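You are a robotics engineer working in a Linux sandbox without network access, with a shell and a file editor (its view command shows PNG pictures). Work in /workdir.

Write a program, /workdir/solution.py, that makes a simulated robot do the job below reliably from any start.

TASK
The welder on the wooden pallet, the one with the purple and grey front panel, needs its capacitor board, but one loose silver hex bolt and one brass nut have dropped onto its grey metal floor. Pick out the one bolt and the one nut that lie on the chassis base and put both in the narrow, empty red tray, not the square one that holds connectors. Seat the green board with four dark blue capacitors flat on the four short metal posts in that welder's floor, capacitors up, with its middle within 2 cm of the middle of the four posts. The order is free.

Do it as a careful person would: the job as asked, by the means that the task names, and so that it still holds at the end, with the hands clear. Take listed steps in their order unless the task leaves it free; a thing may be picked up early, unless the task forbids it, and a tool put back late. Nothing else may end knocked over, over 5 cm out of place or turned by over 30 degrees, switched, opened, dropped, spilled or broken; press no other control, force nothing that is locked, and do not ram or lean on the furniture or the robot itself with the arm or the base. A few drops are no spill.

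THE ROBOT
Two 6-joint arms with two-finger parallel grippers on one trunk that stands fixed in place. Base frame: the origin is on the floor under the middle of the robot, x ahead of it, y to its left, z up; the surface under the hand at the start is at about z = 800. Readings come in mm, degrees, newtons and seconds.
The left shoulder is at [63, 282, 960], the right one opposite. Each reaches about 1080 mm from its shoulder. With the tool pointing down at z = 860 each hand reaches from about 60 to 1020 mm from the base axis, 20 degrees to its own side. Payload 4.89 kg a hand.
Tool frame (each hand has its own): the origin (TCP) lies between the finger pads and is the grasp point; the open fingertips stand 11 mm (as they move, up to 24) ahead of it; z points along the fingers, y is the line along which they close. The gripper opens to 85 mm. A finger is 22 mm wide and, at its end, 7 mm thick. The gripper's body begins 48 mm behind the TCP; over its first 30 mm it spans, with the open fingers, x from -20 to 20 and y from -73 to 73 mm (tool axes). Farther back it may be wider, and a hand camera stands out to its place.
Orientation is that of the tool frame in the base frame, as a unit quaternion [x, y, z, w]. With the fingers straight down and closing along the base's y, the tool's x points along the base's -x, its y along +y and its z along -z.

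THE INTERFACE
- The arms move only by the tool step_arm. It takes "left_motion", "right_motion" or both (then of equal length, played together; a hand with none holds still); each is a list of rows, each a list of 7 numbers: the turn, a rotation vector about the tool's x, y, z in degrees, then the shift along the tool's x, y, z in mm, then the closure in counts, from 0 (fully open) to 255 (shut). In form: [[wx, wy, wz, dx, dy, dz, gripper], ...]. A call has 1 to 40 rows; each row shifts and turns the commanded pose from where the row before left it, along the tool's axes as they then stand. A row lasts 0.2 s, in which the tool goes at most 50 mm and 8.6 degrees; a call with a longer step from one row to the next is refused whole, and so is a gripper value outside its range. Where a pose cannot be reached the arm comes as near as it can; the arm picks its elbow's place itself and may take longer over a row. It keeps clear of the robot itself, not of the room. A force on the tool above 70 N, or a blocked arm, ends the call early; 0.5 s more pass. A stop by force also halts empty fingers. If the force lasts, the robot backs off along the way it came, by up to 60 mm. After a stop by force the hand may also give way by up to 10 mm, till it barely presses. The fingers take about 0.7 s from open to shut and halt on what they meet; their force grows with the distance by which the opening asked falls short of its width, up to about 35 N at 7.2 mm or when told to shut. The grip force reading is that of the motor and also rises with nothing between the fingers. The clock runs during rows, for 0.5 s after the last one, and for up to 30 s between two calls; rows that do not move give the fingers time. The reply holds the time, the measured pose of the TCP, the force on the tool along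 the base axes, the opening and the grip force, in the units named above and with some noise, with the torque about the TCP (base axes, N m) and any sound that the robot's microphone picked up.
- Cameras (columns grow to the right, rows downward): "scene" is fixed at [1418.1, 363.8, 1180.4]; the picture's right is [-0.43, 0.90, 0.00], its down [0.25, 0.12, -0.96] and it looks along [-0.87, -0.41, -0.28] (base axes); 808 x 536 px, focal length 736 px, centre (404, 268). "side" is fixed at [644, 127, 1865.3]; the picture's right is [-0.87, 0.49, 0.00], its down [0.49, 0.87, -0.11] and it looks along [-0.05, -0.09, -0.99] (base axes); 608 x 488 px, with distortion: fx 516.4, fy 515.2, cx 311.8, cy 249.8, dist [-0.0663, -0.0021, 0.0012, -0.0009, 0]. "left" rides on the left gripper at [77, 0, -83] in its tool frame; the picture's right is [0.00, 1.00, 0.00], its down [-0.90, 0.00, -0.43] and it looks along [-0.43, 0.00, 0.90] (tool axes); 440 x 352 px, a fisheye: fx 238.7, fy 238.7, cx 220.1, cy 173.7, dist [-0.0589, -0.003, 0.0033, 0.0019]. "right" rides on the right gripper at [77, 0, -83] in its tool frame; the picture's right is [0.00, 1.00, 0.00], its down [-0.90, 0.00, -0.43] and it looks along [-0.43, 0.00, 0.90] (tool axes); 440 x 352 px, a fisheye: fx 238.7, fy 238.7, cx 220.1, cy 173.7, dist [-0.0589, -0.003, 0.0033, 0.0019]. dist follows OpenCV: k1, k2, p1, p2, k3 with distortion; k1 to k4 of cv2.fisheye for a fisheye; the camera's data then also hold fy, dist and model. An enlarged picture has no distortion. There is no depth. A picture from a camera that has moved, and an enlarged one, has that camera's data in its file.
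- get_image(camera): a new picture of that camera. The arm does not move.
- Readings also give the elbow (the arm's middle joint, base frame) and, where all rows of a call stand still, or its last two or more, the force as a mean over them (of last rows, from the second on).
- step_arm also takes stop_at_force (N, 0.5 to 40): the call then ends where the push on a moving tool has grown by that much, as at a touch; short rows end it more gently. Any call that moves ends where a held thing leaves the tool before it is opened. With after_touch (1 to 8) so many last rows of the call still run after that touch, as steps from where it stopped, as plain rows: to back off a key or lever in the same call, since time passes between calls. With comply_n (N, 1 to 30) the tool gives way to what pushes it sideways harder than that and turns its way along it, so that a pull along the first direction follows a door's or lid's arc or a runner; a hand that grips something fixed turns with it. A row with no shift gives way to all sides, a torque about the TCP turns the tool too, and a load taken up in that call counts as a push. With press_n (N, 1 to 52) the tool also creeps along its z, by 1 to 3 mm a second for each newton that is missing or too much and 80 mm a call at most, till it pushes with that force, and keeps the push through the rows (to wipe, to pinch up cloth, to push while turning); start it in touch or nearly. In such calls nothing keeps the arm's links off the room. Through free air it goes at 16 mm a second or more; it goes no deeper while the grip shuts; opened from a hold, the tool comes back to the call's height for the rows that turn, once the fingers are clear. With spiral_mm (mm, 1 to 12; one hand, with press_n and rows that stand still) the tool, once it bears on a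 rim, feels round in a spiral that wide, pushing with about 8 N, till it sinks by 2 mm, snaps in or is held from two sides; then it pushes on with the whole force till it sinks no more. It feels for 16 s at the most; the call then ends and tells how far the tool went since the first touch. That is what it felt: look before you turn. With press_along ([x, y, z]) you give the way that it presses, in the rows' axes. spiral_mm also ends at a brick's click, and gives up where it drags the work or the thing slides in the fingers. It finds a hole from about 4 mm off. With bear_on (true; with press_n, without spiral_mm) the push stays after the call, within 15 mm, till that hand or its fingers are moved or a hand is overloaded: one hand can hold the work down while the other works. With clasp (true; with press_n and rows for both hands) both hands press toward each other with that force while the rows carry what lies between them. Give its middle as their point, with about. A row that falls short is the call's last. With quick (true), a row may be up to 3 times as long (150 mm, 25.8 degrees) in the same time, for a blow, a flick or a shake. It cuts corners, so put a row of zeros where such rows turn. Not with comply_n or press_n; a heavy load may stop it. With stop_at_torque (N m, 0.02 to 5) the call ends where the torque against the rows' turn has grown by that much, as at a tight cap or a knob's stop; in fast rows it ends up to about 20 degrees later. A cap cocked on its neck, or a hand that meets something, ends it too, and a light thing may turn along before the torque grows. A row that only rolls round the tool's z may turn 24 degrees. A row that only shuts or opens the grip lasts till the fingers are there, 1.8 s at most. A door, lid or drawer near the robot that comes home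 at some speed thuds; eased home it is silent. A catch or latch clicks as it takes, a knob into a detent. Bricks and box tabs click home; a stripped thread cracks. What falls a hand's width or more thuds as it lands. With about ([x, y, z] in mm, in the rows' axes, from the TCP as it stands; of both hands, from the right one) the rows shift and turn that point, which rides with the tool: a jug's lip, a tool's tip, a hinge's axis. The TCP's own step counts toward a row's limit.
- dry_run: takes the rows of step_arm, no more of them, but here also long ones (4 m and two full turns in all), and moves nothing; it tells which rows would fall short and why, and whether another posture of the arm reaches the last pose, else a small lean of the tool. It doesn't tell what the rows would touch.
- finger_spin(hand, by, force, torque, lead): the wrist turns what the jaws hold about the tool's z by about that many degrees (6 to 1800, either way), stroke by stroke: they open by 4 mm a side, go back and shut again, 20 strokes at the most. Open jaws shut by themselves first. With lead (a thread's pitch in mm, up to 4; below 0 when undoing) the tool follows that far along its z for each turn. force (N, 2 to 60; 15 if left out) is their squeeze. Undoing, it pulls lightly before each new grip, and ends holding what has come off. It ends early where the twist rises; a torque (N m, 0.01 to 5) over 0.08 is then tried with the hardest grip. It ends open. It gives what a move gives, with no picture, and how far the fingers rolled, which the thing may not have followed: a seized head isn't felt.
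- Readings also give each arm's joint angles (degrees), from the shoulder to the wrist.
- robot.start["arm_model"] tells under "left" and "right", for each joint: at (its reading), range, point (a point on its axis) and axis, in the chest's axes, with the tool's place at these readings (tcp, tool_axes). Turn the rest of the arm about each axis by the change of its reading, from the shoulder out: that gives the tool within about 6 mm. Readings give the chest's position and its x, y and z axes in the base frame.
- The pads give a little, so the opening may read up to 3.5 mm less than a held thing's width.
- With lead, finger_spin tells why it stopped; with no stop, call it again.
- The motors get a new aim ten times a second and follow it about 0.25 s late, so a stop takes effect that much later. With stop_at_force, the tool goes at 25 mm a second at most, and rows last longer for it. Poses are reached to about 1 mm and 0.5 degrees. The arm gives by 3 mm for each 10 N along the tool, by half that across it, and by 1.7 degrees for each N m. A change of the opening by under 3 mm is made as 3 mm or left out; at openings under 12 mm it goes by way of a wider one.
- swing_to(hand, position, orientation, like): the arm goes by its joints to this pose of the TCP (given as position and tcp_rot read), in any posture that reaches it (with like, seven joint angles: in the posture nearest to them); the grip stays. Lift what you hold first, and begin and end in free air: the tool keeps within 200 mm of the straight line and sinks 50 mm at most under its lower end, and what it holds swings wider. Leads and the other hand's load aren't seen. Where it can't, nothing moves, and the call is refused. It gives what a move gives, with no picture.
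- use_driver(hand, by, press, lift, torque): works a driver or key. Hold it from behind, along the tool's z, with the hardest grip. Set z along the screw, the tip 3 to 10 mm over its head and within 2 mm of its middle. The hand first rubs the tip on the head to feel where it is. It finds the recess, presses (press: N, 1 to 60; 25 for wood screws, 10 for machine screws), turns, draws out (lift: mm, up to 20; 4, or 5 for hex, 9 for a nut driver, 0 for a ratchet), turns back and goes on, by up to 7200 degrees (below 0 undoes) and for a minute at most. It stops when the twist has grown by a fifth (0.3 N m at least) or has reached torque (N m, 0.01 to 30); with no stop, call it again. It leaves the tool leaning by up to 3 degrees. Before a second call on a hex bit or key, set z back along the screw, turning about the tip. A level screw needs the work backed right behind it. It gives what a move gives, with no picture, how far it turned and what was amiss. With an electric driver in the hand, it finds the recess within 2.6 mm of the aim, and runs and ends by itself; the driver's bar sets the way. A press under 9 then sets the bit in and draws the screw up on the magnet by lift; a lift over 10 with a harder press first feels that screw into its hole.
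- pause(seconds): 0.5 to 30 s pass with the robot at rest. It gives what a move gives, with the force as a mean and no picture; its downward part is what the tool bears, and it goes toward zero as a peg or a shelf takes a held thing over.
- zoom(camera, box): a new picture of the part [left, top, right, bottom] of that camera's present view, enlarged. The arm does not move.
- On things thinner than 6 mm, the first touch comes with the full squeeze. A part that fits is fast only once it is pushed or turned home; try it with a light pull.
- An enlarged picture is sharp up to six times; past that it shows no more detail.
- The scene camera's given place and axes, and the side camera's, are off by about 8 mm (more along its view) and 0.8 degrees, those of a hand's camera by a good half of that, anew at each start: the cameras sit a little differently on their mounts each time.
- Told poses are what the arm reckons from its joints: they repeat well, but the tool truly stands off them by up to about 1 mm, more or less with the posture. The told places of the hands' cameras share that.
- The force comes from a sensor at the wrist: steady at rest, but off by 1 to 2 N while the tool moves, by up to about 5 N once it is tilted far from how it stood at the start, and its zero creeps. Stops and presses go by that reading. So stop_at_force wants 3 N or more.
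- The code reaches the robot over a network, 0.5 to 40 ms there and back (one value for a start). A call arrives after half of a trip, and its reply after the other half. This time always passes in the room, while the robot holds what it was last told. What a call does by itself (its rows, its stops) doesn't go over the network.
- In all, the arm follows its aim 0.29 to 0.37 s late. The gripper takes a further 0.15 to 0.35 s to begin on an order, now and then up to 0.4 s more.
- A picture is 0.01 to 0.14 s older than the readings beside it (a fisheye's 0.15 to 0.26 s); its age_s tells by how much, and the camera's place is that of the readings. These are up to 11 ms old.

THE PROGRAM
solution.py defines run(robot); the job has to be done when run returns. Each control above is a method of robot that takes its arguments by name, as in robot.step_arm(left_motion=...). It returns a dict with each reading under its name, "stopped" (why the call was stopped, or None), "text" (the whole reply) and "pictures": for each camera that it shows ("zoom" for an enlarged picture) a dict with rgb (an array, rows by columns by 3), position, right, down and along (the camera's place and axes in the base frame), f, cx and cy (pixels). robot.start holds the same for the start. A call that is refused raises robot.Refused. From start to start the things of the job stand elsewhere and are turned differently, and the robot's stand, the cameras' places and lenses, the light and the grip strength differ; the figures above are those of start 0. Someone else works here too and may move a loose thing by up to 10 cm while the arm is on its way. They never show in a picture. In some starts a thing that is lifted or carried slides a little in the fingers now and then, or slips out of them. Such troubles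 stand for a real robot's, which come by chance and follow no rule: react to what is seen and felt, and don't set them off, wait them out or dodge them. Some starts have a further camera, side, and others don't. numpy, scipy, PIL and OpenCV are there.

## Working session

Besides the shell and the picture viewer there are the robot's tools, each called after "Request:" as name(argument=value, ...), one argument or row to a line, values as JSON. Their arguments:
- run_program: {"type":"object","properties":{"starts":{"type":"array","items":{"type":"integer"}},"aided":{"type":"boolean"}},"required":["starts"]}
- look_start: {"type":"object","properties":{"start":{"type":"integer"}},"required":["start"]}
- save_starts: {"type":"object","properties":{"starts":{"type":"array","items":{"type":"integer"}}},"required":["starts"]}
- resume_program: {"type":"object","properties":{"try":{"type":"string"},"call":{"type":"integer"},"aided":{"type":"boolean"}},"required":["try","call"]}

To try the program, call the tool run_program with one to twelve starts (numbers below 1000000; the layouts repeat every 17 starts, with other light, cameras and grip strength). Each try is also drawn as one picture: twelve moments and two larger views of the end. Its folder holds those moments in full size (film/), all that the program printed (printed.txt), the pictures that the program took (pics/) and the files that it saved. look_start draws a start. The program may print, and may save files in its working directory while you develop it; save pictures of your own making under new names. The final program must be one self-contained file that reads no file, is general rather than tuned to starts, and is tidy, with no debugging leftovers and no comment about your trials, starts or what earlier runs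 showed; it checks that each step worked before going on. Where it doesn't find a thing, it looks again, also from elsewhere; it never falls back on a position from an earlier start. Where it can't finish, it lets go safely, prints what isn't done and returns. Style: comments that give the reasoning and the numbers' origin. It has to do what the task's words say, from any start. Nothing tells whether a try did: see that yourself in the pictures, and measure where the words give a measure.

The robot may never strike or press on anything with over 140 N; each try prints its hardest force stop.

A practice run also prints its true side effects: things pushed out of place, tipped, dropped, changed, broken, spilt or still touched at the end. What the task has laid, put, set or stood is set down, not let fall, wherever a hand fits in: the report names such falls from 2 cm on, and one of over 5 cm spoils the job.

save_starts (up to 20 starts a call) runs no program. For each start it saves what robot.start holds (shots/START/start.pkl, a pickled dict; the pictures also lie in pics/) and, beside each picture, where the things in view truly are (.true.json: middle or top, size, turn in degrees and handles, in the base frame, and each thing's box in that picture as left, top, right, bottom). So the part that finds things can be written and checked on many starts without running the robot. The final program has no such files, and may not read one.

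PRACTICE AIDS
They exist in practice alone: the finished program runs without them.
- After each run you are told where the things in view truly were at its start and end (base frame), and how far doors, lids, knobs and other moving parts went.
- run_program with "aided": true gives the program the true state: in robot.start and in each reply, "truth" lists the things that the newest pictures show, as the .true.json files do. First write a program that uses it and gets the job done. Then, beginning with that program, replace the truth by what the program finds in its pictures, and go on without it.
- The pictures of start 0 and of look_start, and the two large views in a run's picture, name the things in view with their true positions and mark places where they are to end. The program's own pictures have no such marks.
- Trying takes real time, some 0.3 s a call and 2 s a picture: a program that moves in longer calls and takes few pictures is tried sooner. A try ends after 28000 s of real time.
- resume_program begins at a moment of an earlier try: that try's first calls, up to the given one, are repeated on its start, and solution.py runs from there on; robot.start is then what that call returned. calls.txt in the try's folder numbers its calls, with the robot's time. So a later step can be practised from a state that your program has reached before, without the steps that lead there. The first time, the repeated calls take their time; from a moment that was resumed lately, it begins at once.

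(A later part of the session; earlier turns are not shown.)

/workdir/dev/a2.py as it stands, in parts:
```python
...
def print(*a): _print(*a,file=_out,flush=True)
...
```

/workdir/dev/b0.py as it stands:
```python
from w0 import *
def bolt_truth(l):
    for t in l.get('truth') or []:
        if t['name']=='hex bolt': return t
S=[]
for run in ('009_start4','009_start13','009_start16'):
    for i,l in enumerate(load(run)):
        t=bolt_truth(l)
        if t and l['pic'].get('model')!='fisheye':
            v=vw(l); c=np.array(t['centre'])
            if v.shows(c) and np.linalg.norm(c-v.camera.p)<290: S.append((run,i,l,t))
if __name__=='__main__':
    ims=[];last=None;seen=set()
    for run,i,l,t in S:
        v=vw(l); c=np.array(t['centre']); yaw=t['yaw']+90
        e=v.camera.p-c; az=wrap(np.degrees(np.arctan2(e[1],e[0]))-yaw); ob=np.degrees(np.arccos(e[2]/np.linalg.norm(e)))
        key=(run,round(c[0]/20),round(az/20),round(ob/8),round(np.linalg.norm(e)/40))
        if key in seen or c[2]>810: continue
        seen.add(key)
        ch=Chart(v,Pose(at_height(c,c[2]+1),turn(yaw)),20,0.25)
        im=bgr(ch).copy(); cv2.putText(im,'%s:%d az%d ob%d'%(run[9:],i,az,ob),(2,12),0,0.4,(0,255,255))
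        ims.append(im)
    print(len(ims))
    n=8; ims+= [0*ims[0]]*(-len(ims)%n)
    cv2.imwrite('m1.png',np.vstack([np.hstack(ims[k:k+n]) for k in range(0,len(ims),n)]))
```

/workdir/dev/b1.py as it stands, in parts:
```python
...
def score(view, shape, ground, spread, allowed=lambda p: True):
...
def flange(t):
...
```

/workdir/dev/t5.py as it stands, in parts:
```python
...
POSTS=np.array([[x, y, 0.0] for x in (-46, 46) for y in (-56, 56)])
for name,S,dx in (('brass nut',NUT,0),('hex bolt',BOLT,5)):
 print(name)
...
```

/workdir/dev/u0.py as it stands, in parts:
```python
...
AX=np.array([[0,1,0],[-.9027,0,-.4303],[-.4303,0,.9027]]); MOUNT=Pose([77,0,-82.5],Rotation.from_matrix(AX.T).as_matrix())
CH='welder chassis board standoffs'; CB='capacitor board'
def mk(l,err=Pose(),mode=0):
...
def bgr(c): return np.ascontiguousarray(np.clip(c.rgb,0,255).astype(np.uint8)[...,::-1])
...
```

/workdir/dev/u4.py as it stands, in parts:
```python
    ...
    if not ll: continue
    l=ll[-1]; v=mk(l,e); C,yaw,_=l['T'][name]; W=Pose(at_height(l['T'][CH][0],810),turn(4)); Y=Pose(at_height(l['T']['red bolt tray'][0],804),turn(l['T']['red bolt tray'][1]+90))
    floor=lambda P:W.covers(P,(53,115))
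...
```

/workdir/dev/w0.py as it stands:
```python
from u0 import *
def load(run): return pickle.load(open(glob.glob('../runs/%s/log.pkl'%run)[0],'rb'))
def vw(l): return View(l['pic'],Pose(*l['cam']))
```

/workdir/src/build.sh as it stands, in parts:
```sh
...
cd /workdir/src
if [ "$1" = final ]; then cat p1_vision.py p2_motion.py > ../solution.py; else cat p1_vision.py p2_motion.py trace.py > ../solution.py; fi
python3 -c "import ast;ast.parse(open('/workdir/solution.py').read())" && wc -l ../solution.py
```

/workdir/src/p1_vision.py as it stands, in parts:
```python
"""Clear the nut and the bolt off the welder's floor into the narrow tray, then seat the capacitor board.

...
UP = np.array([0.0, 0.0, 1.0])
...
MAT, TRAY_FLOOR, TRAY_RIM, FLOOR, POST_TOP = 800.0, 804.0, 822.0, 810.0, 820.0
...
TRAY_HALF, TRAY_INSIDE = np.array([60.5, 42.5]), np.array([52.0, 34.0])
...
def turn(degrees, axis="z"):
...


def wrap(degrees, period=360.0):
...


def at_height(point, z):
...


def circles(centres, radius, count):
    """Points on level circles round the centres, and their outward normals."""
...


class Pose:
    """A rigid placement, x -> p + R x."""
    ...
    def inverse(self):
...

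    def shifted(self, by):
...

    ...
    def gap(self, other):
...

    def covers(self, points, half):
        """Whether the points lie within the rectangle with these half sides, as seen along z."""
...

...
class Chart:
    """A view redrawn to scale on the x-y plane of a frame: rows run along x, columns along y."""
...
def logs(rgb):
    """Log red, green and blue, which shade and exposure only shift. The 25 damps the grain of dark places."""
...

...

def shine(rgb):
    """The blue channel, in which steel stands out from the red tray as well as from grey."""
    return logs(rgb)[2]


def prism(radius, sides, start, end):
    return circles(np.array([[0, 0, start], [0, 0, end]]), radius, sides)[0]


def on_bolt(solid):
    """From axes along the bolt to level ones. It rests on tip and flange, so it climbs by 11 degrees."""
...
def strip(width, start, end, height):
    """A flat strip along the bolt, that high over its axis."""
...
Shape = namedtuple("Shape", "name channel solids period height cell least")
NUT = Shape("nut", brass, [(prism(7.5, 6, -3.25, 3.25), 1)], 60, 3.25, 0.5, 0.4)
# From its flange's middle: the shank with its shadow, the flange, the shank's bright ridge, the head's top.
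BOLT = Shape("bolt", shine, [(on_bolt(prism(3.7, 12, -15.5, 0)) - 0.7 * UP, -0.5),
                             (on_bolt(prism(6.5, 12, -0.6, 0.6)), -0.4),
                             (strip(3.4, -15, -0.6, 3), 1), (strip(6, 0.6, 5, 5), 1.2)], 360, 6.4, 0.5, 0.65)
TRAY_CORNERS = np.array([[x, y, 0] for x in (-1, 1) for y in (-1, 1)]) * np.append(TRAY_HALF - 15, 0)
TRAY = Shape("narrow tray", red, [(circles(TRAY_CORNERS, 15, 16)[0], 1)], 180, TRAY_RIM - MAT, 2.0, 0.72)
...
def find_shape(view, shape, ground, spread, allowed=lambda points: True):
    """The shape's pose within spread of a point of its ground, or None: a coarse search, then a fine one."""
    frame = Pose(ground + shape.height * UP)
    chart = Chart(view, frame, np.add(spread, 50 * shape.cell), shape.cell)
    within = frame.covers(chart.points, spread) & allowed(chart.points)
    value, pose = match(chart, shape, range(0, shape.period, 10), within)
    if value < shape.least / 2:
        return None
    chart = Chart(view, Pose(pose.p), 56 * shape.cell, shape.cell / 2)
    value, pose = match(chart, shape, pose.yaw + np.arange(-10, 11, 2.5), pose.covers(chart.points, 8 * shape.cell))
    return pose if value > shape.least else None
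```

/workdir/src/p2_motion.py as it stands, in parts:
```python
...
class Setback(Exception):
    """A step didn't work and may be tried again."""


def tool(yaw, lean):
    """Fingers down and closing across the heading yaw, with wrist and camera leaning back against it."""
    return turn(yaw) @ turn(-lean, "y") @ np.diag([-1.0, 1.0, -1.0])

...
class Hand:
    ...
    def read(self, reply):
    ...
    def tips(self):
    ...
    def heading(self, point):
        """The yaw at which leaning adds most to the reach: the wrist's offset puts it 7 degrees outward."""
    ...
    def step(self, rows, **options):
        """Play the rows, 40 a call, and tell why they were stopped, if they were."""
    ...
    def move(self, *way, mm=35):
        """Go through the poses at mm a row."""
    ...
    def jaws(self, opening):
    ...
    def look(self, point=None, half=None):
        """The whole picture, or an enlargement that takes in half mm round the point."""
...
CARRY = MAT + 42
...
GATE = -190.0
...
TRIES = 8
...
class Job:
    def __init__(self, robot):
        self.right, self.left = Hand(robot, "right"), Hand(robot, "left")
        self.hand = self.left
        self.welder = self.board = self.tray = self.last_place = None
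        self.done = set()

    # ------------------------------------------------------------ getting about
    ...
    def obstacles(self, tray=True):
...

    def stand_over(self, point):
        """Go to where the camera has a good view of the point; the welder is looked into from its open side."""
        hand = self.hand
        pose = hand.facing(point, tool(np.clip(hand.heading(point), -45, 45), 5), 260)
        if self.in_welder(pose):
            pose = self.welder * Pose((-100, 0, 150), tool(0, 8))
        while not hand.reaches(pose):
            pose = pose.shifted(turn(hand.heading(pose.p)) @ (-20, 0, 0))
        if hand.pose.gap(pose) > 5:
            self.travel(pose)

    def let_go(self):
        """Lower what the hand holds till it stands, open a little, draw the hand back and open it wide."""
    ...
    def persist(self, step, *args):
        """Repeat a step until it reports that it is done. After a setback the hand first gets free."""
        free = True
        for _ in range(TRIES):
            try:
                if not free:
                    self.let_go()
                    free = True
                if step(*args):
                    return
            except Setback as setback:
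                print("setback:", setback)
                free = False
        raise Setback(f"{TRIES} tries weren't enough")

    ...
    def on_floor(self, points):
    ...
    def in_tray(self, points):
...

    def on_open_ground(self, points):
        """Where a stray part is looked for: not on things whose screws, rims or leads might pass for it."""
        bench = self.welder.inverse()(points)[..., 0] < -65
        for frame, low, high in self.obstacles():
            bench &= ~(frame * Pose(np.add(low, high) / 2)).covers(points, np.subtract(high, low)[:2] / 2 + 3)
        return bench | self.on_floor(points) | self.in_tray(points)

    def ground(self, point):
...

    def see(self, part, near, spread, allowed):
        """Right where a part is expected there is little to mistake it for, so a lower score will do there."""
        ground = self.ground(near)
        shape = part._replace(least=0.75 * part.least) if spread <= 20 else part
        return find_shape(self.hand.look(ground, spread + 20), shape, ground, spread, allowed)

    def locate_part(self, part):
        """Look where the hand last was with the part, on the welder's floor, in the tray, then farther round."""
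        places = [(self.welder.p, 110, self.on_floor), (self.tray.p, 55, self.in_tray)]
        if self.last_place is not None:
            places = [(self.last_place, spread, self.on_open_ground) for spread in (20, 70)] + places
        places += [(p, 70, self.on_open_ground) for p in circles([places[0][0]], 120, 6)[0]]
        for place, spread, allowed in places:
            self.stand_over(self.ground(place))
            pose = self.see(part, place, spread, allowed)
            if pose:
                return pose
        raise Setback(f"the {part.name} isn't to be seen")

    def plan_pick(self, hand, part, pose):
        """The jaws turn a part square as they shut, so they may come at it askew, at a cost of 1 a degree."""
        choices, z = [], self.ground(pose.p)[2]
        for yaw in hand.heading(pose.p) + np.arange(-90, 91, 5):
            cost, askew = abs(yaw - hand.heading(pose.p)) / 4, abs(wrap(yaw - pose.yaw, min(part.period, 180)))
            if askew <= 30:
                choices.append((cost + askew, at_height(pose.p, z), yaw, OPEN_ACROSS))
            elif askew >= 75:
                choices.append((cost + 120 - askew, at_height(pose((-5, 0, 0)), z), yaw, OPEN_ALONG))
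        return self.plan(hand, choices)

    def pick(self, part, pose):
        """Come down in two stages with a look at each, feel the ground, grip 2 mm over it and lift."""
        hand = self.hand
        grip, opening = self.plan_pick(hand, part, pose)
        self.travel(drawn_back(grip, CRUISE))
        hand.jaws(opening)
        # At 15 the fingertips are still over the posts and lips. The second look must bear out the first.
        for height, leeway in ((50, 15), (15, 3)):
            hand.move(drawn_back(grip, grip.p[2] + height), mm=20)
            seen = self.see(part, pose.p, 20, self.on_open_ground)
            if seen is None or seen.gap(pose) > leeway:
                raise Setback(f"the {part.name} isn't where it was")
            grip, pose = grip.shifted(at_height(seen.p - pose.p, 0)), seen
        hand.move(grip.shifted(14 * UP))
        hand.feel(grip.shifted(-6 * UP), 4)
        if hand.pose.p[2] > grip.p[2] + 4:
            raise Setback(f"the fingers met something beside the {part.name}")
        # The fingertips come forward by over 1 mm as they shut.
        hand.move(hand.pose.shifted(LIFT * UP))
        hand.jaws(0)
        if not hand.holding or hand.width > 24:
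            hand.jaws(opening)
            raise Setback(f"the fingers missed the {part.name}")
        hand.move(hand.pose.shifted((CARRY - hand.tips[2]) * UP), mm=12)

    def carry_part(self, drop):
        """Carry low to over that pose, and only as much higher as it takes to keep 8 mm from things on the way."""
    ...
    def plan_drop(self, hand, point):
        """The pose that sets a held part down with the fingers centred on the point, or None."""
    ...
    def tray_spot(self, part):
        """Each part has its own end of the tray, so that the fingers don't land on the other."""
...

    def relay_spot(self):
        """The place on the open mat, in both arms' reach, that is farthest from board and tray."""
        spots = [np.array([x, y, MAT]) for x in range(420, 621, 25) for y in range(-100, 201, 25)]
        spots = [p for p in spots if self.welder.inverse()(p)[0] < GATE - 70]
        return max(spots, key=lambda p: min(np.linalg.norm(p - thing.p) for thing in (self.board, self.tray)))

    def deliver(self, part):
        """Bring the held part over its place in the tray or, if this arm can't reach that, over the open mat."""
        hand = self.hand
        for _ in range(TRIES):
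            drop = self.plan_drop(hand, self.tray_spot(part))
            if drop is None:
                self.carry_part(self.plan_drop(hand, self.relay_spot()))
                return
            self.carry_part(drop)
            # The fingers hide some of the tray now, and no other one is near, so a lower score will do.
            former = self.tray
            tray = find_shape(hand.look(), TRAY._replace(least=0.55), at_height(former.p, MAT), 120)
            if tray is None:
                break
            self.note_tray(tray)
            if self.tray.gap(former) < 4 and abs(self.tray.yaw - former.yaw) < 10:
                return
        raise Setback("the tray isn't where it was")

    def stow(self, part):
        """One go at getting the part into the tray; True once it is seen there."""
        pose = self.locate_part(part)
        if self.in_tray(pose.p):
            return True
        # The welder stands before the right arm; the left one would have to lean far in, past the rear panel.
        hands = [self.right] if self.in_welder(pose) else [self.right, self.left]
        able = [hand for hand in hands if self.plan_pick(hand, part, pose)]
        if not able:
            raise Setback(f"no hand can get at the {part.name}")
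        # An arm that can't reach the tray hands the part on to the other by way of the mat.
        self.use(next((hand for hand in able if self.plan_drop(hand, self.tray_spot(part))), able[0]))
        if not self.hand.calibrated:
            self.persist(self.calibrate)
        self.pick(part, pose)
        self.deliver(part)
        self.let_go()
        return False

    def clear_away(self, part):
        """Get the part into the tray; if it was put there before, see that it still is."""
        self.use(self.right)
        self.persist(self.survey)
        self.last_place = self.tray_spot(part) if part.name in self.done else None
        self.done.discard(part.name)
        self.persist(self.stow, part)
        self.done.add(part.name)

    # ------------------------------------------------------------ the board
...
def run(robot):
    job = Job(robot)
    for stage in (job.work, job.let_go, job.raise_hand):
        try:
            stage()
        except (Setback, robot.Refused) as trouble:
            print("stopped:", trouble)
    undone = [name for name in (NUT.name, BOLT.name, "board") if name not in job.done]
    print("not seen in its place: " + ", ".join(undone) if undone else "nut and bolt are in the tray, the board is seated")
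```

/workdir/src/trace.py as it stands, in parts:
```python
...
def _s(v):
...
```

```bash
cd /workdir/src && python3 - <<'EOF'
s=open('p1_vision.py').read()
def rep(a,b):
    global s
    assert s.count(a)==1,(s.count(a),a)
    s=s.replace(a,b)
rep('''def shine(rgb):
    """The blue channel, in which steel stands out from the red tray as well as from grey."""
    return logs(rgb)[2]
''','''def shine(rgb):
    return logs(rgb)[2]


def steel(rgb):
    """Brightness, which sets steel off from the mat, and blueness, which does so from red and from wood."""
    r, _, b = logs(rgb)
    return b + 2 * (b - r)
''')
rep('''# From its flange's middle: the shank with its shadow, the flange, the shank's bright ridge, the head's top.
BOLT = Shape("bolt", shine, [(on_bolt(prism(3.7, 12, -15.5, 0)) - 0.7 * UP, -0.5),
                             (on_bolt(prism(6.5, 12, -0.6, 0.6)), -0.4),
                             (strip(3.4, -15, -0.6, 3), 1), (strip(6, 0.6, 5, 5), 1.2)], 360, 6.4, 0.5, 0.65)
''','''# The bolt's origin is its flange's middle. What faces up is its brightest: the shank's ridge, the head's top.
FLANGE, HEAD = on_bolt(prism(6.5, 12, -0.6, 0.6)), on_bolt(prism(5.4, 12, 0.6, 4.8))
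GLINTS = [(strip(3.4, -15, -0.6, 3), 1), (strip(6, 0.6, 5, 5), 1.2)]
# On the light metal floor the rest of it is dark, with the shank's shadow. On all else it is bright all over.
BOLT = Shape("bolt", shine, [(on_bolt(prism(3.7, 12, -15.5, 0)) - 0.7 * UP, -0.5), (FLANGE, -0.4), *GLINTS],
             360, 6.4, 0.5, 0.65)
BRIGHT_BOLT = BOLT._replace(channel=steel, least=0.68,
                            solids=[(on_bolt(prism(3, 12, -15, 0)), 0.9), (FLANGE, 0.7), (HEAD, 0.7), *GLINTS])
''')
rep('''    value, pose = match(chart, shape, range(0, shape.period, 10), within)
''','''    if not within.any():
        return None
    value, pose = match(chart, shape, range(0, shape.period, 10), within)
''')
open('p1_vision.py','w').write(s)

s=open('p2_motion.py').read()
rep('''    def on_open_ground(self, points):
        """Where a stray part is looked for: not on things whose screws, rims or leads might pass for it."""
        bench = self.welder.inverse()(points)[..., 0] < -65
        for frame, low, high in self.obstacles():
            bench &= ~(frame * Pose(np.add(low, high) / 2)).covers(points, np.subtract(high, low)[:2] / 2 + 3)
        return bench | self.on_floor(points) | self.in_tray(points)
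''','''    def on_bench(self, points):
        """The open mat and pallet, without the things whose screws, rims or leads might pass for a part."""
        bench = self.welder.inverse()(points)[..., 0] < -65
        for frame, low, high in self.obstacles():
            bench &= ~(frame * Pose(np.add(low, high) / 2)).covers(points, np.subtract(high, low)[:2] / 2 + 3)
        return bench
''')
rep('''    def see(self, part, near, spread, allowed):
        """Right where a part is expected there is little to mistake it for, so a lower score will do there."""
        ground = self.ground(near)
        shape = part._replace(least=0.75 * part.least) if spread <= 20 else part
        return find_shape(self.hand.look(ground, spread + 20), shape, ground, spread, allowed)
''','''    def see(self, part, near, spread):
        """The part's pose, on whichever ground it lies within spread of the point, or None."""
        view = self.hand.look(self.ground(near), spread + 20)
        for z, allowed in ((FLOOR, self.on_floor), (TRAY_FLOOR, self.in_tray), (MAT, self.on_bench)):
            shape = BRIGHT_BOLT if part is BOLT and z != FLOOR else part
            if spread <= 20:
                # Right where a part is expected there is little to mistake it for, so a lower score will do.
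                shape = shape._replace(least=0.75 * shape.least)
            pose = find_shape(view, shape, at_height(near, z), spread, allowed)
            if pose:
                return pose
        return None
''')
rep('''        places = [(self.welder.p, 110, self.on_floor), (self.tray.p, 55, self.in_tray)]
        if self.last_place is not None:
            places = [(self.last_place, spread, self.on_open_ground) for spread in (20, 70)] + places
        places += [(p, 70, self.on_open_ground) for p in circles([places[0][0]], 120, 6)[0]]
        for place, spread, allowed in places:
            self.stand_over(self.ground(place))
            pose = self.see(part, place, spread, allowed)
''','''        places = [(self.welder.p, 110), (self.tray.p, 55)]
        if self.last_place is not None:
            places = [(self.last_place, 20), (self.last_place, 70)] + places
        places += [(point, 70) for point in circles([places[0][0]], 120, 6)[0]]
        for place, spread in places:
            self.stand_over(self.ground(place))
            pose = self.see(part, place, spread)
''')
rep("seen = self.see(part, pose.p, 20, self.on_open_ground)","seen = self.see(part, pose.p, 20)")
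rep('''        """The jaws turn a part square as they shut, so they may come at it askew, at a cost of 1 a degree."""
        choices, z = [], self.ground(pose.p)[2]
        for yaw in hand.heading(pose.p) + np.arange(-90, 91, 5):
            cost, askew = abs(yaw - hand.heading(pose.p)) / 4, abs(wrap(yaw - pose.yaw, min(part.period, 180)))
''','''        """The jaws turn a part square as they shut, so they may come at it askew, at a cost of 1 a degree.

        Where a part is still there after a try, the hand rather comes from another side.
        """
        choices, z = [], self.ground(pose.p)[2]
        failed = np.array([yaw for place, yaw in self.tried if place.gap(pose) < 8])
        for yaw in hand.heading(pose.p) + np.arange(-90, 91, 5):
            cost = abs(yaw - hand.heading(pose.p)) / 4 + 50 * np.sum(np.abs(wrap(failed - yaw)) < 18)
            askew = abs(wrap(yaw - pose.yaw, min(part.period, 180)))
''')
rep('''        grip, opening = self.plan_pick(hand, part, pose)
''','''        grip, opening = self.plan_pick(hand, part, pose)
        self.tried.append((pose, grip.yaw))
''')
rep('''        hand.move(hand.pose.shifted((CARRY - hand.tips[2]) * UP), mm=12)

    def carry_part''','''        self.tried.clear()
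        hand.move(hand.pose.shifted((CARRY - hand.tips[2]) * UP), mm=12)

    def carry_part''')
rep("        self.done = set()\n","        self.tried, self.done = [], set()\n")
open('p2_motion.py','w').write(s)
EOF
cd ../dev && cat > b3.py <<'EOF'
# false positives of the bright bolt / nut on the open bench
from w0 import *
exec(open('../src/p2_motion.py').read())
import re
got=[]
m0=match
def match(*a):
    r=m0(*a); got.append(r); return r
find_shape.__globals__['match']=match
out=[];ims=[]
for run in sys.argv[1:]:
    L=load(run); j=Job.__new__(Job)
    for i,l in enumerate(L):
        T={t['name']:t for t in l['truth'] or []}
        if 'welder chassis board standoffs' in T: j.welder=Pose(T['welder chassis board standoffs']['top'],turn(4))
        if 'capacitor board' in T: j.board=Pose(at_height(T['capacitor board']['centre'],800),turn(T['capacitor board']['yaw']+90))
        if 'red bolt tray' in T: j.tray=Pose(at_height(T['red bolt tray']['centre'],822),turn(T['red bolt tray']['yaw']+90))
    for i,l in enumerate(L):
        v=vw(l)
        if l['pic'].get('model')=='fisheye' or v.lens['rgb'].shape[1]/v.lens['f']<0.55 or v.camera.p[2]>1100: continue
        T={t['name']:t for t in l['truth'] or []}
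        a=v.camera.R[:,2]; c=v.camera.p+a*(800-v.camera.p[2])/a[2]
        if any(np.linalg.norm(c-o[0])<30 and o[1]==run and np.linalg.norm(v.camera.p-o[2])<60 for o in out): continue
        out.append((c,run,v.camera.p))
        for sh,nm in ((BRIGHT_BOLT,'hex bolt'),(NUT,'brass nut')):
            al=lambda p: j.on_bench(p)&((np.linalg.norm(p[...,:2]-T[nm]['centre'][:2],axis=-1)>25) if nm in T else True)
            got.clear(); find_shape(v,sh._replace(least=0),c,100,al)
            if got and got[-1][0]>0.75*sh.least:
                val,p=got[-1]; print(run,i,nm,round(val,2),p.p,j.welder.inverse()(p.p))
                im=bgr(Chart(v,p,20,0.25)).copy(); cv2.putText(im,'%s %d %.2f'%(nm[-4:],i,val),(2,12),0,0.4,(0,255,255)); ims.append(im)
print(len(out))
if ims:
    n=8; ims+= [0*ims[0]]*(-len(ims)%n)
    cv2.imwrite('m1.png',np.vstack([np.hstack(ims[k:k+n]) for k in range(0,len(ims),n)]))
EOF
timeout 550 python3 b3.py 009_start4 009_start13 009_start16
```

```text
009_start4 2 hex bolt 0.59 [659.83 -87.24 806.4 ] [-298.43   49.7   -13.6 ]
009_start4 3 hex bolt 0.68 [682.41 -66.3  806.4 ] [-274.44   69.02  -13.6 ]
009_start4 4 hex bolt 0.66 [525.     5.05 806.4 ] [-426.5   151.17  -13.6 ]
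009_start4 5 hex bolt 0.61 [673.9  -27.56 806.4 ] [-280.23  108.25  -13.6 ]
009_start4 7 hex bolt 0.61 [ 865.31 -200.49  806.4 ] [-101.35  -77.61  -13.6 ]
009_start4 8 hex bolt 0.6 [679.77 -11.04 806.4 ] [-273.22  124.32  -13.6 ]
009_start4 13 hex bolt 0.56 [354.87  37.97 806.4 ] [-593.92  195.87  -13.6 ]
009_start4 15 hex bolt 0.59 [354.85  36.07 806.4 ] [-594.07  193.98  -13.6 ]
009_start4 16 hex bolt 0.54 [520.87 184.43 806.4 ] [-418.1  330.4  -13.6]
009_start4 19 hex bolt 0.71 [473.59 117.4  806.4 ] [-469.94  266.83  -13.6 ]
009_start4 51 hex bolt 0.55 [874.66 -18.46 806.4 ] [-79.33 103.32 -13.6 ]
009_start4 55 hex bolt 0.73 [862.75 -29.74 806.4 ] [-91.99  92.9  -13.6 ]
009_start4 56 hex bolt 0.56 [837.01 -99.18 806.4 ] [-122.51   25.43  -13.6 ]
009_start4 62 hex bolt 0.62 [ 811.74 -101.2   806.4 ] [-147.86   25.18  -13.6 ]
009_start4 62 brass nut 0.9 [809.99 -81.95 803.25] [-148.26   44.5   -16.75]
009_start4 65 hex bolt 0.68 [834.66 -59.52 806.4 ] [-122.09   65.15  -13.6 ]
009_start4 65 brass nut 0.89 [810.16 -81.77 803.25] [-148.08   44.66  -16.75]
009_start13 2 hex bolt 0.62 [ 399.91 -144.21  806.4 ] [-465.42  -45.86  -13.6 ]
009_start13 3 hex bolt 0.69 [565.21 -21.   806.4 ] [-291.93   65.53  -13.6 ]
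009_start13 4 hex bolt 0.61 [471.3   30.26 806.4 ] [-382.04  123.21  -13.6 ]
009_start13 5 hex bolt 0.63 [558.85 -25.88 806.4 ] [-298.62   61.09  -13.6 ]
009_start13 7 hex bolt 0.61 [ 764.57 -150.3   806.4 ] [-102.07  -77.37  -13.6 ]
009_start13 8 hex bolt 0.67 [526.18  21.18 806.4 ] [-327.92  110.32  -13.6 ]
009_start13 16 hex bolt 0.61 [511.42 210.54 806.4 ] [-329.44  300.26  -13.6 ]
009_start13 40 hex bolt 0.73 [425.85 174.06 806.4 ] [-417.34  269.83  -13.6 ]
009_start13 41 hex bolt 0.6 [783.79 -92.14 806.4 ] [-78.85 -20.69 -13.6 ]
009_start13 45 hex bolt 0.72 [770.35  23.15 806.4 ] [-84.21  95.26 -13.6 ]
009_start13 47 hex bolt 0.57 [734.96 -15.49 806.4 ] [-122.21   59.18  -13.6 ]
009_start13 51 hex bolt 0.6 [714.04 -44.87 806.4 ] [-145.13   31.33  -13.6 ]
009_start13 55 hex bolt 0.69 [735.43   7.38 806.4 ] [-120.14   81.96  -13.6 ]
009_start16 2 hex bolt 0.61 [579.3  -63.76 806.4 ] [-327.25   75.25  -13.6 ]
009_start16 3 hex bolt 0.69 [606.14 -38.81 806.4 ] [-298.73   98.27  -13.6 ]
009_start16 4 hex bolt 0.63 [511.38  14.36 806.4 ] [-389.55  157.92  -13.6 ]
009_start16 5 hex bolt 0.6 [596.56   1.42 806.4 ] [-305.48  139.07  -13.6 ]
009_start16 7 hex bolt 0.61 [ 815.17 -200.44  806.4 ] [-101.48  -77.55  -13.6 ]
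009_start16 8 hex bolt 0.57 [593.77  20.25 806.4 ] [-306.95  158.05  -13.6 ]
009_start16 19 hex bolt 0.69 [408.59 213.37 806.4 ] [-478.21  363.61  -13.6 ]
009_start16 26 hex bolt 0.72 [451.58  92.14 806.4 ] [-443.78  239.68  -13.6 ]
009_start16 34 hex bolt 0.54 [ 833.49 -143.12  806.4 ] [-79.21 -21.65 -13.6 ]
009_start16 38 hex bolt 0.6 [786.84 -68.7  806.4 ] [-120.56   55.85  -13.6 ]
009_start16 62 hex bolt 0.7 [840.8  -14.87 806.4 ] [-62.97 105.78 -13.6 ]
56
```

View /workdir/dev/m1.png

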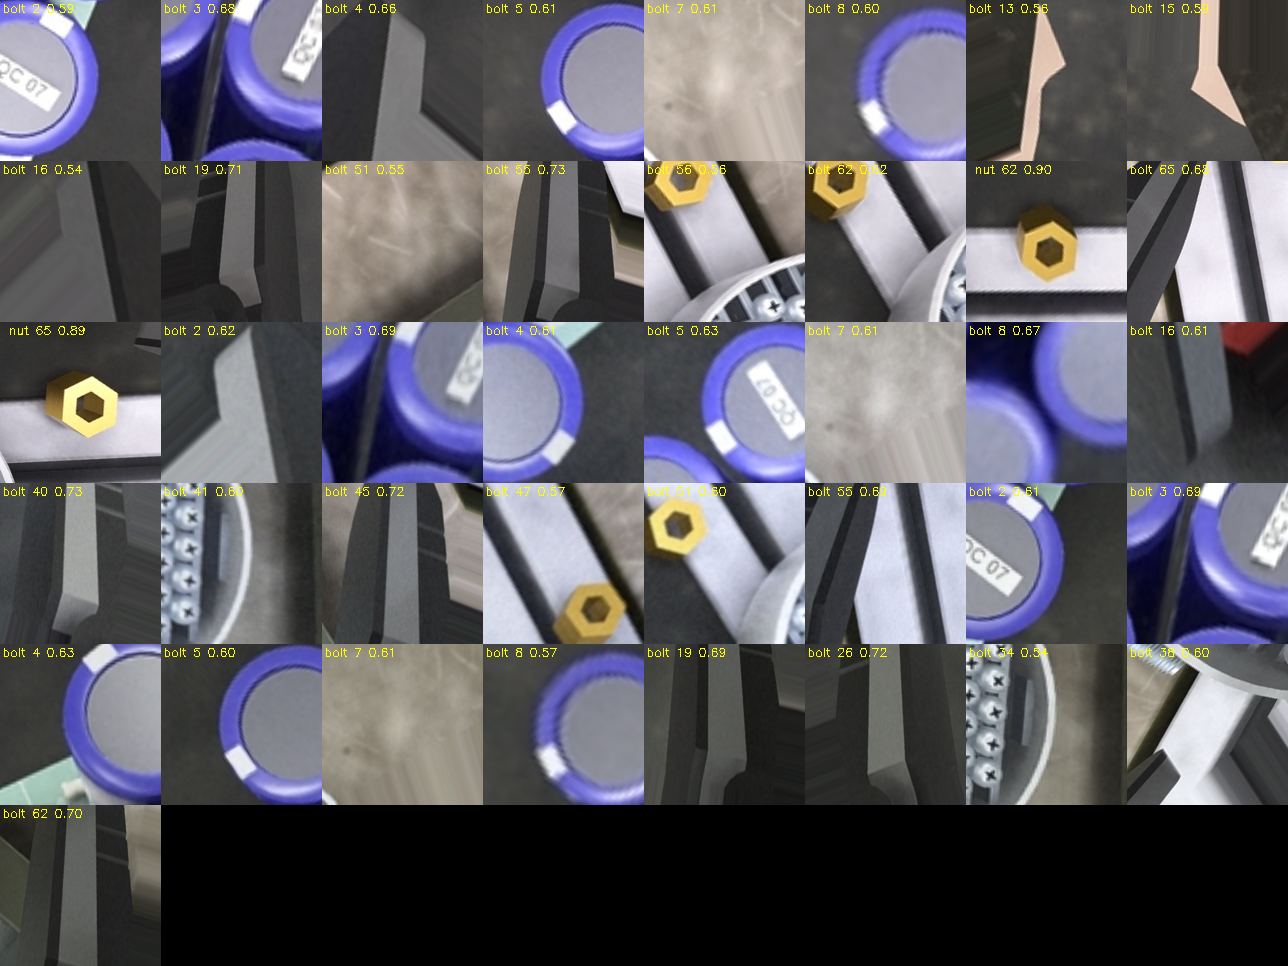

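```bash
cd /workdir/dev && cat > b4.py <<'EOF'
from b1 import *
import re
exec(open('../src/p2_motion.py').read())
def ch(k,c,sc):
    def f(rgb):
        r,g,b=logs(rgb); return (b-k*np.abs(b-r-c))/sc
    return f
TR=[]
for run in ('007_start4','007_start6','007_start11','007_start13','007_start14','007_start15','007_start16'):
    L=load(run); tx=open('../runs/%s/trace.txt'%run).read()
    for m in re.finditer(r'look (\d+)\n.*find_shape \( bolt \[[^\]]*804\. *\] \d+\) -> P\(\[([^\]]*)\] y(\S+) .* (\S+)\n',tx):
        TR.append((run,L[int(m.group(1))],np.array(m.group(2).split(),float),float(m.group(3)),float(m.group(4))))
FP=[(4,3,682,-66),(4,4,525,5),(4,5,674,-28),(4,7,865,-200),(4,13,355,38),(4,19,474,117),(4,55,863,-30),(4,62,812,-101),(4,65,835,-60),(13,2,400,-144),(13,3,565,-21),(13,8,526,21),(13,40,426,174),(13,41,784,-92),(13,45,770,23),(13,47,735,-15),(13,51,714,-45),(13,55,735,7),(16,38,787,-69)]
LL={s:load('009_start%d'%s) for s in (4,13,16)}
for k,c,sc in eval(sys.argv[1]):
    sh=BRIGHT_BOLT._replace(channel=ch(k,c,sc)); print(k,c,sc)
    rows=[]
    for run,i,l,t in S[::4]:
        p0=np.array(t['centre']); 
        if p0[2]>810: continue
        val,p=score(vw(l),sh,at_height(p0,800),15)
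        rows.append((val,np.linalg.norm((p.p-flange(t))[:2]),p0[0]))
    rows=np.array(rows)
    for nm,m in (('mat',rows[:,2]<700),('pallet',rows[:,2]>700)): print('  ',nm,np.sort(rows[m,0])[:8],rows[m,1].max())
    print('   tray',np.array([score(vw(l),sh,at_height(p,804),15)[0] for run,l,p,yaw,s in TR[::2]]))
    print('   false',np.array([score(vw(LL[s][i]),sh,np.array([x,y,800.]),20)[0] for s,i,x,y in FP]))
EOF
(timeout 550 python3 b4.py "[(2,0.15,3),(2,0.15,5)]" > o1.txt & timeout 550 python3 b4.py "[(3,0.2,5),(1,0.15,3)]" > o2.txt; wait); cat o1.txt o2.txt
```

```text
2 0.15 3
   mat [0.88 0.88 0.89 0.89 0.89 0.9  0.9  0.9 ] 1.9853390032184886
   pallet [0.68 0.7  0.76 0.78 0.79 0.79] 1.9384713644303766
   tray [0.76 0.92 0.79 0.83 0.77 0.78 0.69]
   false [0.46 0.6  0.54 0.34 0.51 0.66 0.67 0.6  0.65 0.62 0.51 0.47 0.69 0.55 0.67 0.56 0.59 0.67 0.63]
2 0.15 5
   mat [0.82 0.83 0.83 0.83 0.83 0.83 0.84 0.84] 1.9853390032184886
   pallet [0.61 0.66 0.73 0.74 0.75 0.76] 1.9384713644303766
   tray [0.74 0.89 0.76 0.8  0.74 0.74 0.66]
   false [0.42 0.51 0.5  0.22 0.44 0.58 0.59 0.57 0.61 0.55 0.45 0.44 0.61 0.46 0.59 0.55 0.55 0.63 0.6 ]
3 0.2 5
   mat [0.82 0.84 0.84 0.84 0.84 0.85 0.85 0.85] 2.086013997938405
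   pallet [0.64 0.7  0.74 0.75 0.76 0.79] 2.027156168412554
   tray [0.77 0.91 0.79 0.83 0.78 0.77 0.69]
   false [0.44 0.51 0.52 0.24 0.37 0.59 0.59 0.55 0.61 0.55 0.49 0.46 0.6  0.43 0.58 0.53 0.53 0.63 0.59]
1 0.15 3
   mat [0.87 0.87 0.88 0.88 0.88 0.88 0.89 0.89] 1.9853390032184886
   pallet [0.63 0.64 0.74 0.75 0.76 0.78] 1.8048826051007985
   tray [0.72 0.89 0.74 0.79 0.72 0.73 0.64]
   false [0.51 0.6  0.53 0.31 0.57 0.66 0.66 0.63 0.66 0.62 0.51 0.48 0.69 0.55 0.67 0.58 0.6  0.67 0.65]
```

```bash
cd /workdir/src && python3 - <<'EOF'
s=open('p1_vision.py').read()
def rep(a,b):
    global s
    assert s.count(a)==1,(s.count(a),a)
    s=s.replace(a,b)
rep('''    """Brightness, which sets steel off from the mat, and blueness, which does so from red and from wood."""
    r, _, b = logs(rgb)
    return b + 2 * (b - r)
''','''    """High for a bright and faintly blue colour, unlike that of the mat, wood, tray or capacitors."""
    r, _, b = logs(rgb)
    return 0.2 * b - 0.6 * np.abs(b - r - 0.2)
''')
rep('''BRIGHT_BOLT = BOLT._replace(channel=steel, least=0.68,
''','''BRIGHT_BOLT = BOLT._replace(channel=steel,
''')
open('p1_vision.py','w').write(s)
EOF
cd ../dev && cat > b5.py <<'EOF'
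from b1 import *
import re
exec(open('../src/p2_motion.py').read())
for run in ('007_start2','007_start4','007_start6','007_start11','007_start13','007_start14','007_start15','007_start16'):
    L=load(run); tx=open('../runs/%s/trace.txt'%run).read()
    m=re.search(r'look (\d+)\n.*find_shape \( nut \[[^\]]*804\. *\] \d+\) -> P\(\[([^\]]*)\] y(\S+) .* (\S+)\n',tx)
    t=re.findall(r'narrow tray.*-> P\(\[([^\]]*)\] y(\S+)',tx)[0]
    tray=Pose(np.array(t[0].split(),float),turn(float(t[1])))
    al=lambda p: tray.covers(p,TRAY_INSIDE-4)
    print(run,score(vw(L[int(m.group(1))]),BRIGHT_BOLT,at_height(tray.p,804),55,al)[0], score(vw(L[int(m.group(1))-1]),BRIGHT_BOLT,at_height(tray.p,804),55,al)[0])
EOF
timeout 500 python3 b5.py
```

```text
007_start2 0.55109024 0.59227735
007_start4 0.50750154 0.6473377
007_start6 0.60097665 0.4768912
007_start11 0.50973594 0.66552204
007_start13 0.52626497 0.60850984
007_start14 0.53140515 0.6416849
007_start15 0.49934852 0.67363185
007_start16 0.62928706 0.6215004
```

```bash
cd /workdir/dev && python3 - <<'EOF'
s=open('b4.py').read()
s=s.replace("def ch(k,c,sc):","def ch(k,c,sc,cap):").replace("k*np.abs(b-r-c)","k*np.minimum(np.abs(b-r-c),cap)").replace("for k,c,sc in","for k,c,sc,cap in").replace("ch(k,c,sc)); print(k,c,sc)","ch(k,c,sc,cap)); print(k,c,sc,cap)")
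s+='''    f=[]
    for run in ('007_start2','007_start4','007_start6','007_start11','007_start13','007_start14','007_start15','007_start16'):
        L=load(run); tx=open('../runs/%s/trace.txt'%run).read()
        m=re.search(r'look (\\d+)\\n.*find_shape \\( nut \\[[^\\]]*804\\. *\\] \\d+\\) -> P\\(\\[([^\\]]*)\\] y(\\S+) .* (\\S+)\\n',tx)
        t=re.findall(r'narrow tray.*-> P\\(\\[([^\\]]*)\\] y(\\S+)',tx)[0]
        tray=Pose(np.array(t[0].split(),float),turn(float(t[1])))
        f.append(score(vw(L[int(m.group(1))]),sh,at_height(tray.p,804),55,lambda p: tray.covers(p,TRAY_INSIDE-4))[0])
    print('   false tray',np.array(f))
'''
open('b4.py','w').write(s)
EOF
(timeout 550 python3 b4.py "[(3,0.2,5,0.35),(3,0.2,5,0.45)]" > o1.txt & timeout 550 python3 b4.py "[(3,0.2,5,0.28),(3,0.25,5,0.4)]" > o2.txt; wait); cat o1.txt o2.txt
```

```text
3 0.2 5 0.35
   mat [0.82 0.84 0.84 0.84 0.84 0.85 0.85 0.85] 2.086013997938405
   pallet [0.65 0.7  0.79 0.8  0.8  0.82] 1.9384713644303766
   tray [0.7  0.8  0.72 0.75 0.7  0.7  0.64]
   false [0.42 0.51 0.52 0.24 0.43 0.59 0.59 0.6  0.61 0.55 0.47 0.46 0.6  0.43 0.58 0.55 0.56 0.63 0.6 ]
   false tray [0.43 0.5  0.34 0.41 0.44 0.52 0.33 0.51]
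3 0.2 5 0.45
   mat [0.82 0.84 0.84 0.84 0.84 0.85 0.85 0.85] 2.086013997938405
   pallet [0.64 0.7  0.78 0.79 0.8  0.81] 1.9384713644303766
   tray [0.75 0.84 0.78 0.8  0.76 0.77 0.7 ]
   false [0.44 0.51 0.53 0.24 0.37 0.59 0.59 0.6  0.61 0.55 0.49 0.46 0.6  0.43 0.58 0.55 0.56 0.63 0.59]
   false tray [0.41 0.47 0.35 0.46 0.47 0.49 0.33 0.48]
3 0.2 5 0.28
   mat [0.82 0.84 0.84 0.84 0.84 0.85 0.85 0.85] 2.086013997938405
   pallet [0.62 0.67 0.77 0.77 0.78 0.79] 1.8048826051007985
   tray [0.65 0.78 0.68 0.71 0.65 0.65 0.58]
   false [0.44 0.51 0.51 0.17 0.51 0.59 0.59 0.6  0.61 0.55 0.42 0.46 0.6  0.43 0.58 0.55 0.56 0.63 0.61]
   false tray [0.44 0.52 0.34 0.43 0.46 0.54 0.33 0.52]
3 0.25 5 0.4
   mat [0.82 0.84 0.84 0.84 0.84 0.85 0.85 0.85] 2.086013997938405
   pallet [0.65 0.7  0.79 0.8  0.8  0.82] 1.9384713644303766
   tray [0.7  0.8  0.72 0.75 0.7  0.7  0.64]
   false [0.45 0.51 0.55 0.24 0.43 0.59 0.59 0.6  0.61 0.55 0.43 0.48 0.6  0.43 0.58 0.55 0.56 0.63 0.6 ]
   false tray [0.43 0.5  0.34 0.41 0.44 0.52 0.33 0.51]
```

```bash
cd /workdir/src && python3 - <<'EOF'
s=open('p1_vision.py').read()
def rep(a,b):
    global s
    assert s.count(a)==1,(s.count(a),a)
    s=s.replace(a,b)
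rep("return 0.2 * b - 0.6 * np.abs(b - r - 0.2)","return 0.2 * b - 0.6 * np.minimum(np.abs(b - r - 0.2), 0.5)")
open('p1_vision.py','w').write(s)

s=open('p2_motion.py').read()
rep('''    """A step didn't work and may be tried again."""
''','''    """A step didn't work and may be tried again."""


class Failure(Exception):
    """A step didn't work, and more tries wouldn't help."""
''')
rep('''raise Setback(f"{TRIES} tries weren't enough")''','''raise Failure(f"{TRIES} tries weren't enough")''')
rep('''    def stand_over(self, point):''','''    def stand_over(self, point, swing=0):''')
rep('''tool(np.clip(hand.heading(point), -45, 45), 5), 260)''','''tool(np.clip(hand.heading(point), -45, 45) + swing, 5), 260)''')
rep('''Pose((-100, 0, 150), tool(0, 8))''','''Pose((-100, -swing / 2, 150), tool(swing / 2, 8))''')
rep('''    def see(self, part, near, spread):
        """The part's pose, on whichever ground it lies within spread of the point, or None."""
        view = self.hand.look(self.ground(near), spread + 20)
        for z, allowed in ((FLOOR, self.on_floor), (TRAY_FLOOR, self.in_tray), (MAT, self.on_bench)):
            shape = BRIGHT_BOLT if part is BOLT and z != FLOOR else part
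            if spread <= 20:
                # Right where a part is expected there is little to mistake it for, so a lower score will do.
                shape = shape._replace(least=0.75 * shape.least)
            pose = find_shape(view, shape, at_height(near, z), spread, allowed)
''','''    def see(self, part, near, spread, strict=1.0):
        """The part's pose, on whichever ground it lies within spread of the point, or None.

        The least score is lower in the tray, where there is little to mistake a part for.
        """
        view = self.hand.look(self.ground(near), spread + 20)
        for z, allowed, share in ((FLOOR, self.on_floor, 1), (TRAY_FLOOR, self.in_tray, 0.88), (MAT, self.on_bench, 1)):
            shape = BRIGHT_BOLT if part is BOLT and z != FLOOR else part
            shape = shape._replace(least=min(share, strict) * shape.least)
            pose = find_shape(view, shape, at_height(near, z), spread, allowed)
''')
rep("seen = self.see(part, pose.p, 20)","seen = self.see(part, pose.p, 20, strict=0.75)")
rep('''        for place, spread in places:
            self.stand_over(self.ground(place))
            pose = self.see(part, place, spread)
            if pose:
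                return pose
        raise Setback(f"the {part.name} isn't to be seen")''','''        for swing in (0, 40, -40):
            for place, spread in places:
                self.stand_over(self.ground(place), swing)
                pose = self.see(part, place, spread)
                if pose:
                    return pose
        raise Failure(f"the {part.name} isn't to be seen")''')
rep('''        """Look where the hand last was with the part, on the welder's floor, in the tray, then farther round."""''',
'''        """Look where the hand last was with the part, on the floor, in the tray and farther round, from three sides."""''')
rep('''        self.deliver(part)
        self.let_go()
''','''        self.deliver(part)
        self.let_go()
        self.removed.add(part.name)
''')
rep('''        self.last_place = self.tray_spot(part) if part.name in self.done else None
        self.done.discard(part.name)
        self.persist(self.stow, part)
        self.done.add(part.name)
''','''        self.last_place = self.tray_spot(part) if part.name in self.removed else None
        self.done.discard(part.name)
        try:
            self.persist(self.stow, part)
            self.done.add(part.name)
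        except Failure as failure:
            # The board mustn't cover a loose part, but the work can go on once that is out of the welder.
            if part.name not in self.removed:
                raise
            print("going on, though:", failure)
            self.let_go()
''')
rep("self.tried, self.done = [], set()","self.tried, self.removed, self.done = [], set(), set()")
rep("except (Setback, robot.Refused) as trouble:","except (Setback, Failure, robot.Refused) as trouble:")
rep('''    def relay_spot(self):
        """The place on the open mat, in both arms' reach, that is farthest from board and tray."""
        spots = [np.array([x, y, MAT]) for x in range(420, 621, 25) for y in range(-100, 201, 25)]
        spots = [p for p in spots if self.welder.inverse()(p)[0] < GATE - 70]
        return max(spots, key=lambda p: min(np.linalg.norm(p - thing.p) for thing in (self.board, self.tray)))
''','''    def relay_spot(self):
        """The place on the open mat, in both arms' reach, that is farthest from board and tray."""
        spots = [np.array([x, y, MAT]) for x in range(420, 621, 25) for y in range(-100, 201, 25)]
        spots = [p for p in spots if self.welder.inverse()(p)[0] < GATE - 70]
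        return max(spots, key=lambda p: min(np.linalg.norm(p - thing.p) for thing in (self.board, self.tray)))
''')
rep('''            drop = self.plan_drop(hand, self.tray_spot(part))
            if drop is None:
                self.carry_part(self.plan_drop(hand, self.relay_spot()))
                return
            self.carry_part(drop)
''','''            drop = self.plan_drop(hand, self.tray_spot(part))
            if drop is None:
                drop = self.plan_drop(hand, self.relay_spot())
                if drop is None:
                    raise Setback(f"there is no room to put the {part.name} down")
                self.carry_part(drop)
                return
            self.carry_part(drop)
''')
open('p2_motion.py','w').write(s)
EOF
cat > exp3.py <<'EOF'

# ---- experiment: the parts are let fall at random moments of the carry, the program has to recover
_rng = np.random.default_rng()
_drops = {'nut': 2, 'bolt': 5}
_pick0, _move0 = Job.pick, Hand.move
_cur = [None]
def _pick(self, part, pose):
    _cur[0] = None
    _pick0(self, part, pose)
    print('picked', part.name, _s(pose), 'by', _s(self.hand.pose), self.hand.width)
    if _drops[part.name] > 0:
        _drops[part.name] -= 1
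        _cur[0] = 0.0 if _drops[part.name] >= (3 if part is BOLT else 1) else _rng.uniform(0.1, 0.6)
def _move(self, *way, mm=35):
    if _cur[0] is None or not self.holding:
        return _move0(self, *way, mm=mm)
    share, _cur[0] = _cur[0], None
    rows = self.rows(way, mm)
    n = int(share * len(rows))
    if n: self.step(rows[:n])
    else: self.step([[0, 0, _rng.uniform(-20, 20), 0, 0, 0]] * 1 + [[0] * 6] * 2)
    self.jaws(self.width + 4)
    print('let fall at', self.tips)
    self.jaws(0)
    raise Setback('simulated slip')
Job.pick, Hand.move = _pick, _move
EOF
cat p1_vision.py p2_motion.py trace.py exp3.py > ../solution.py
```

```text
(no output)
```

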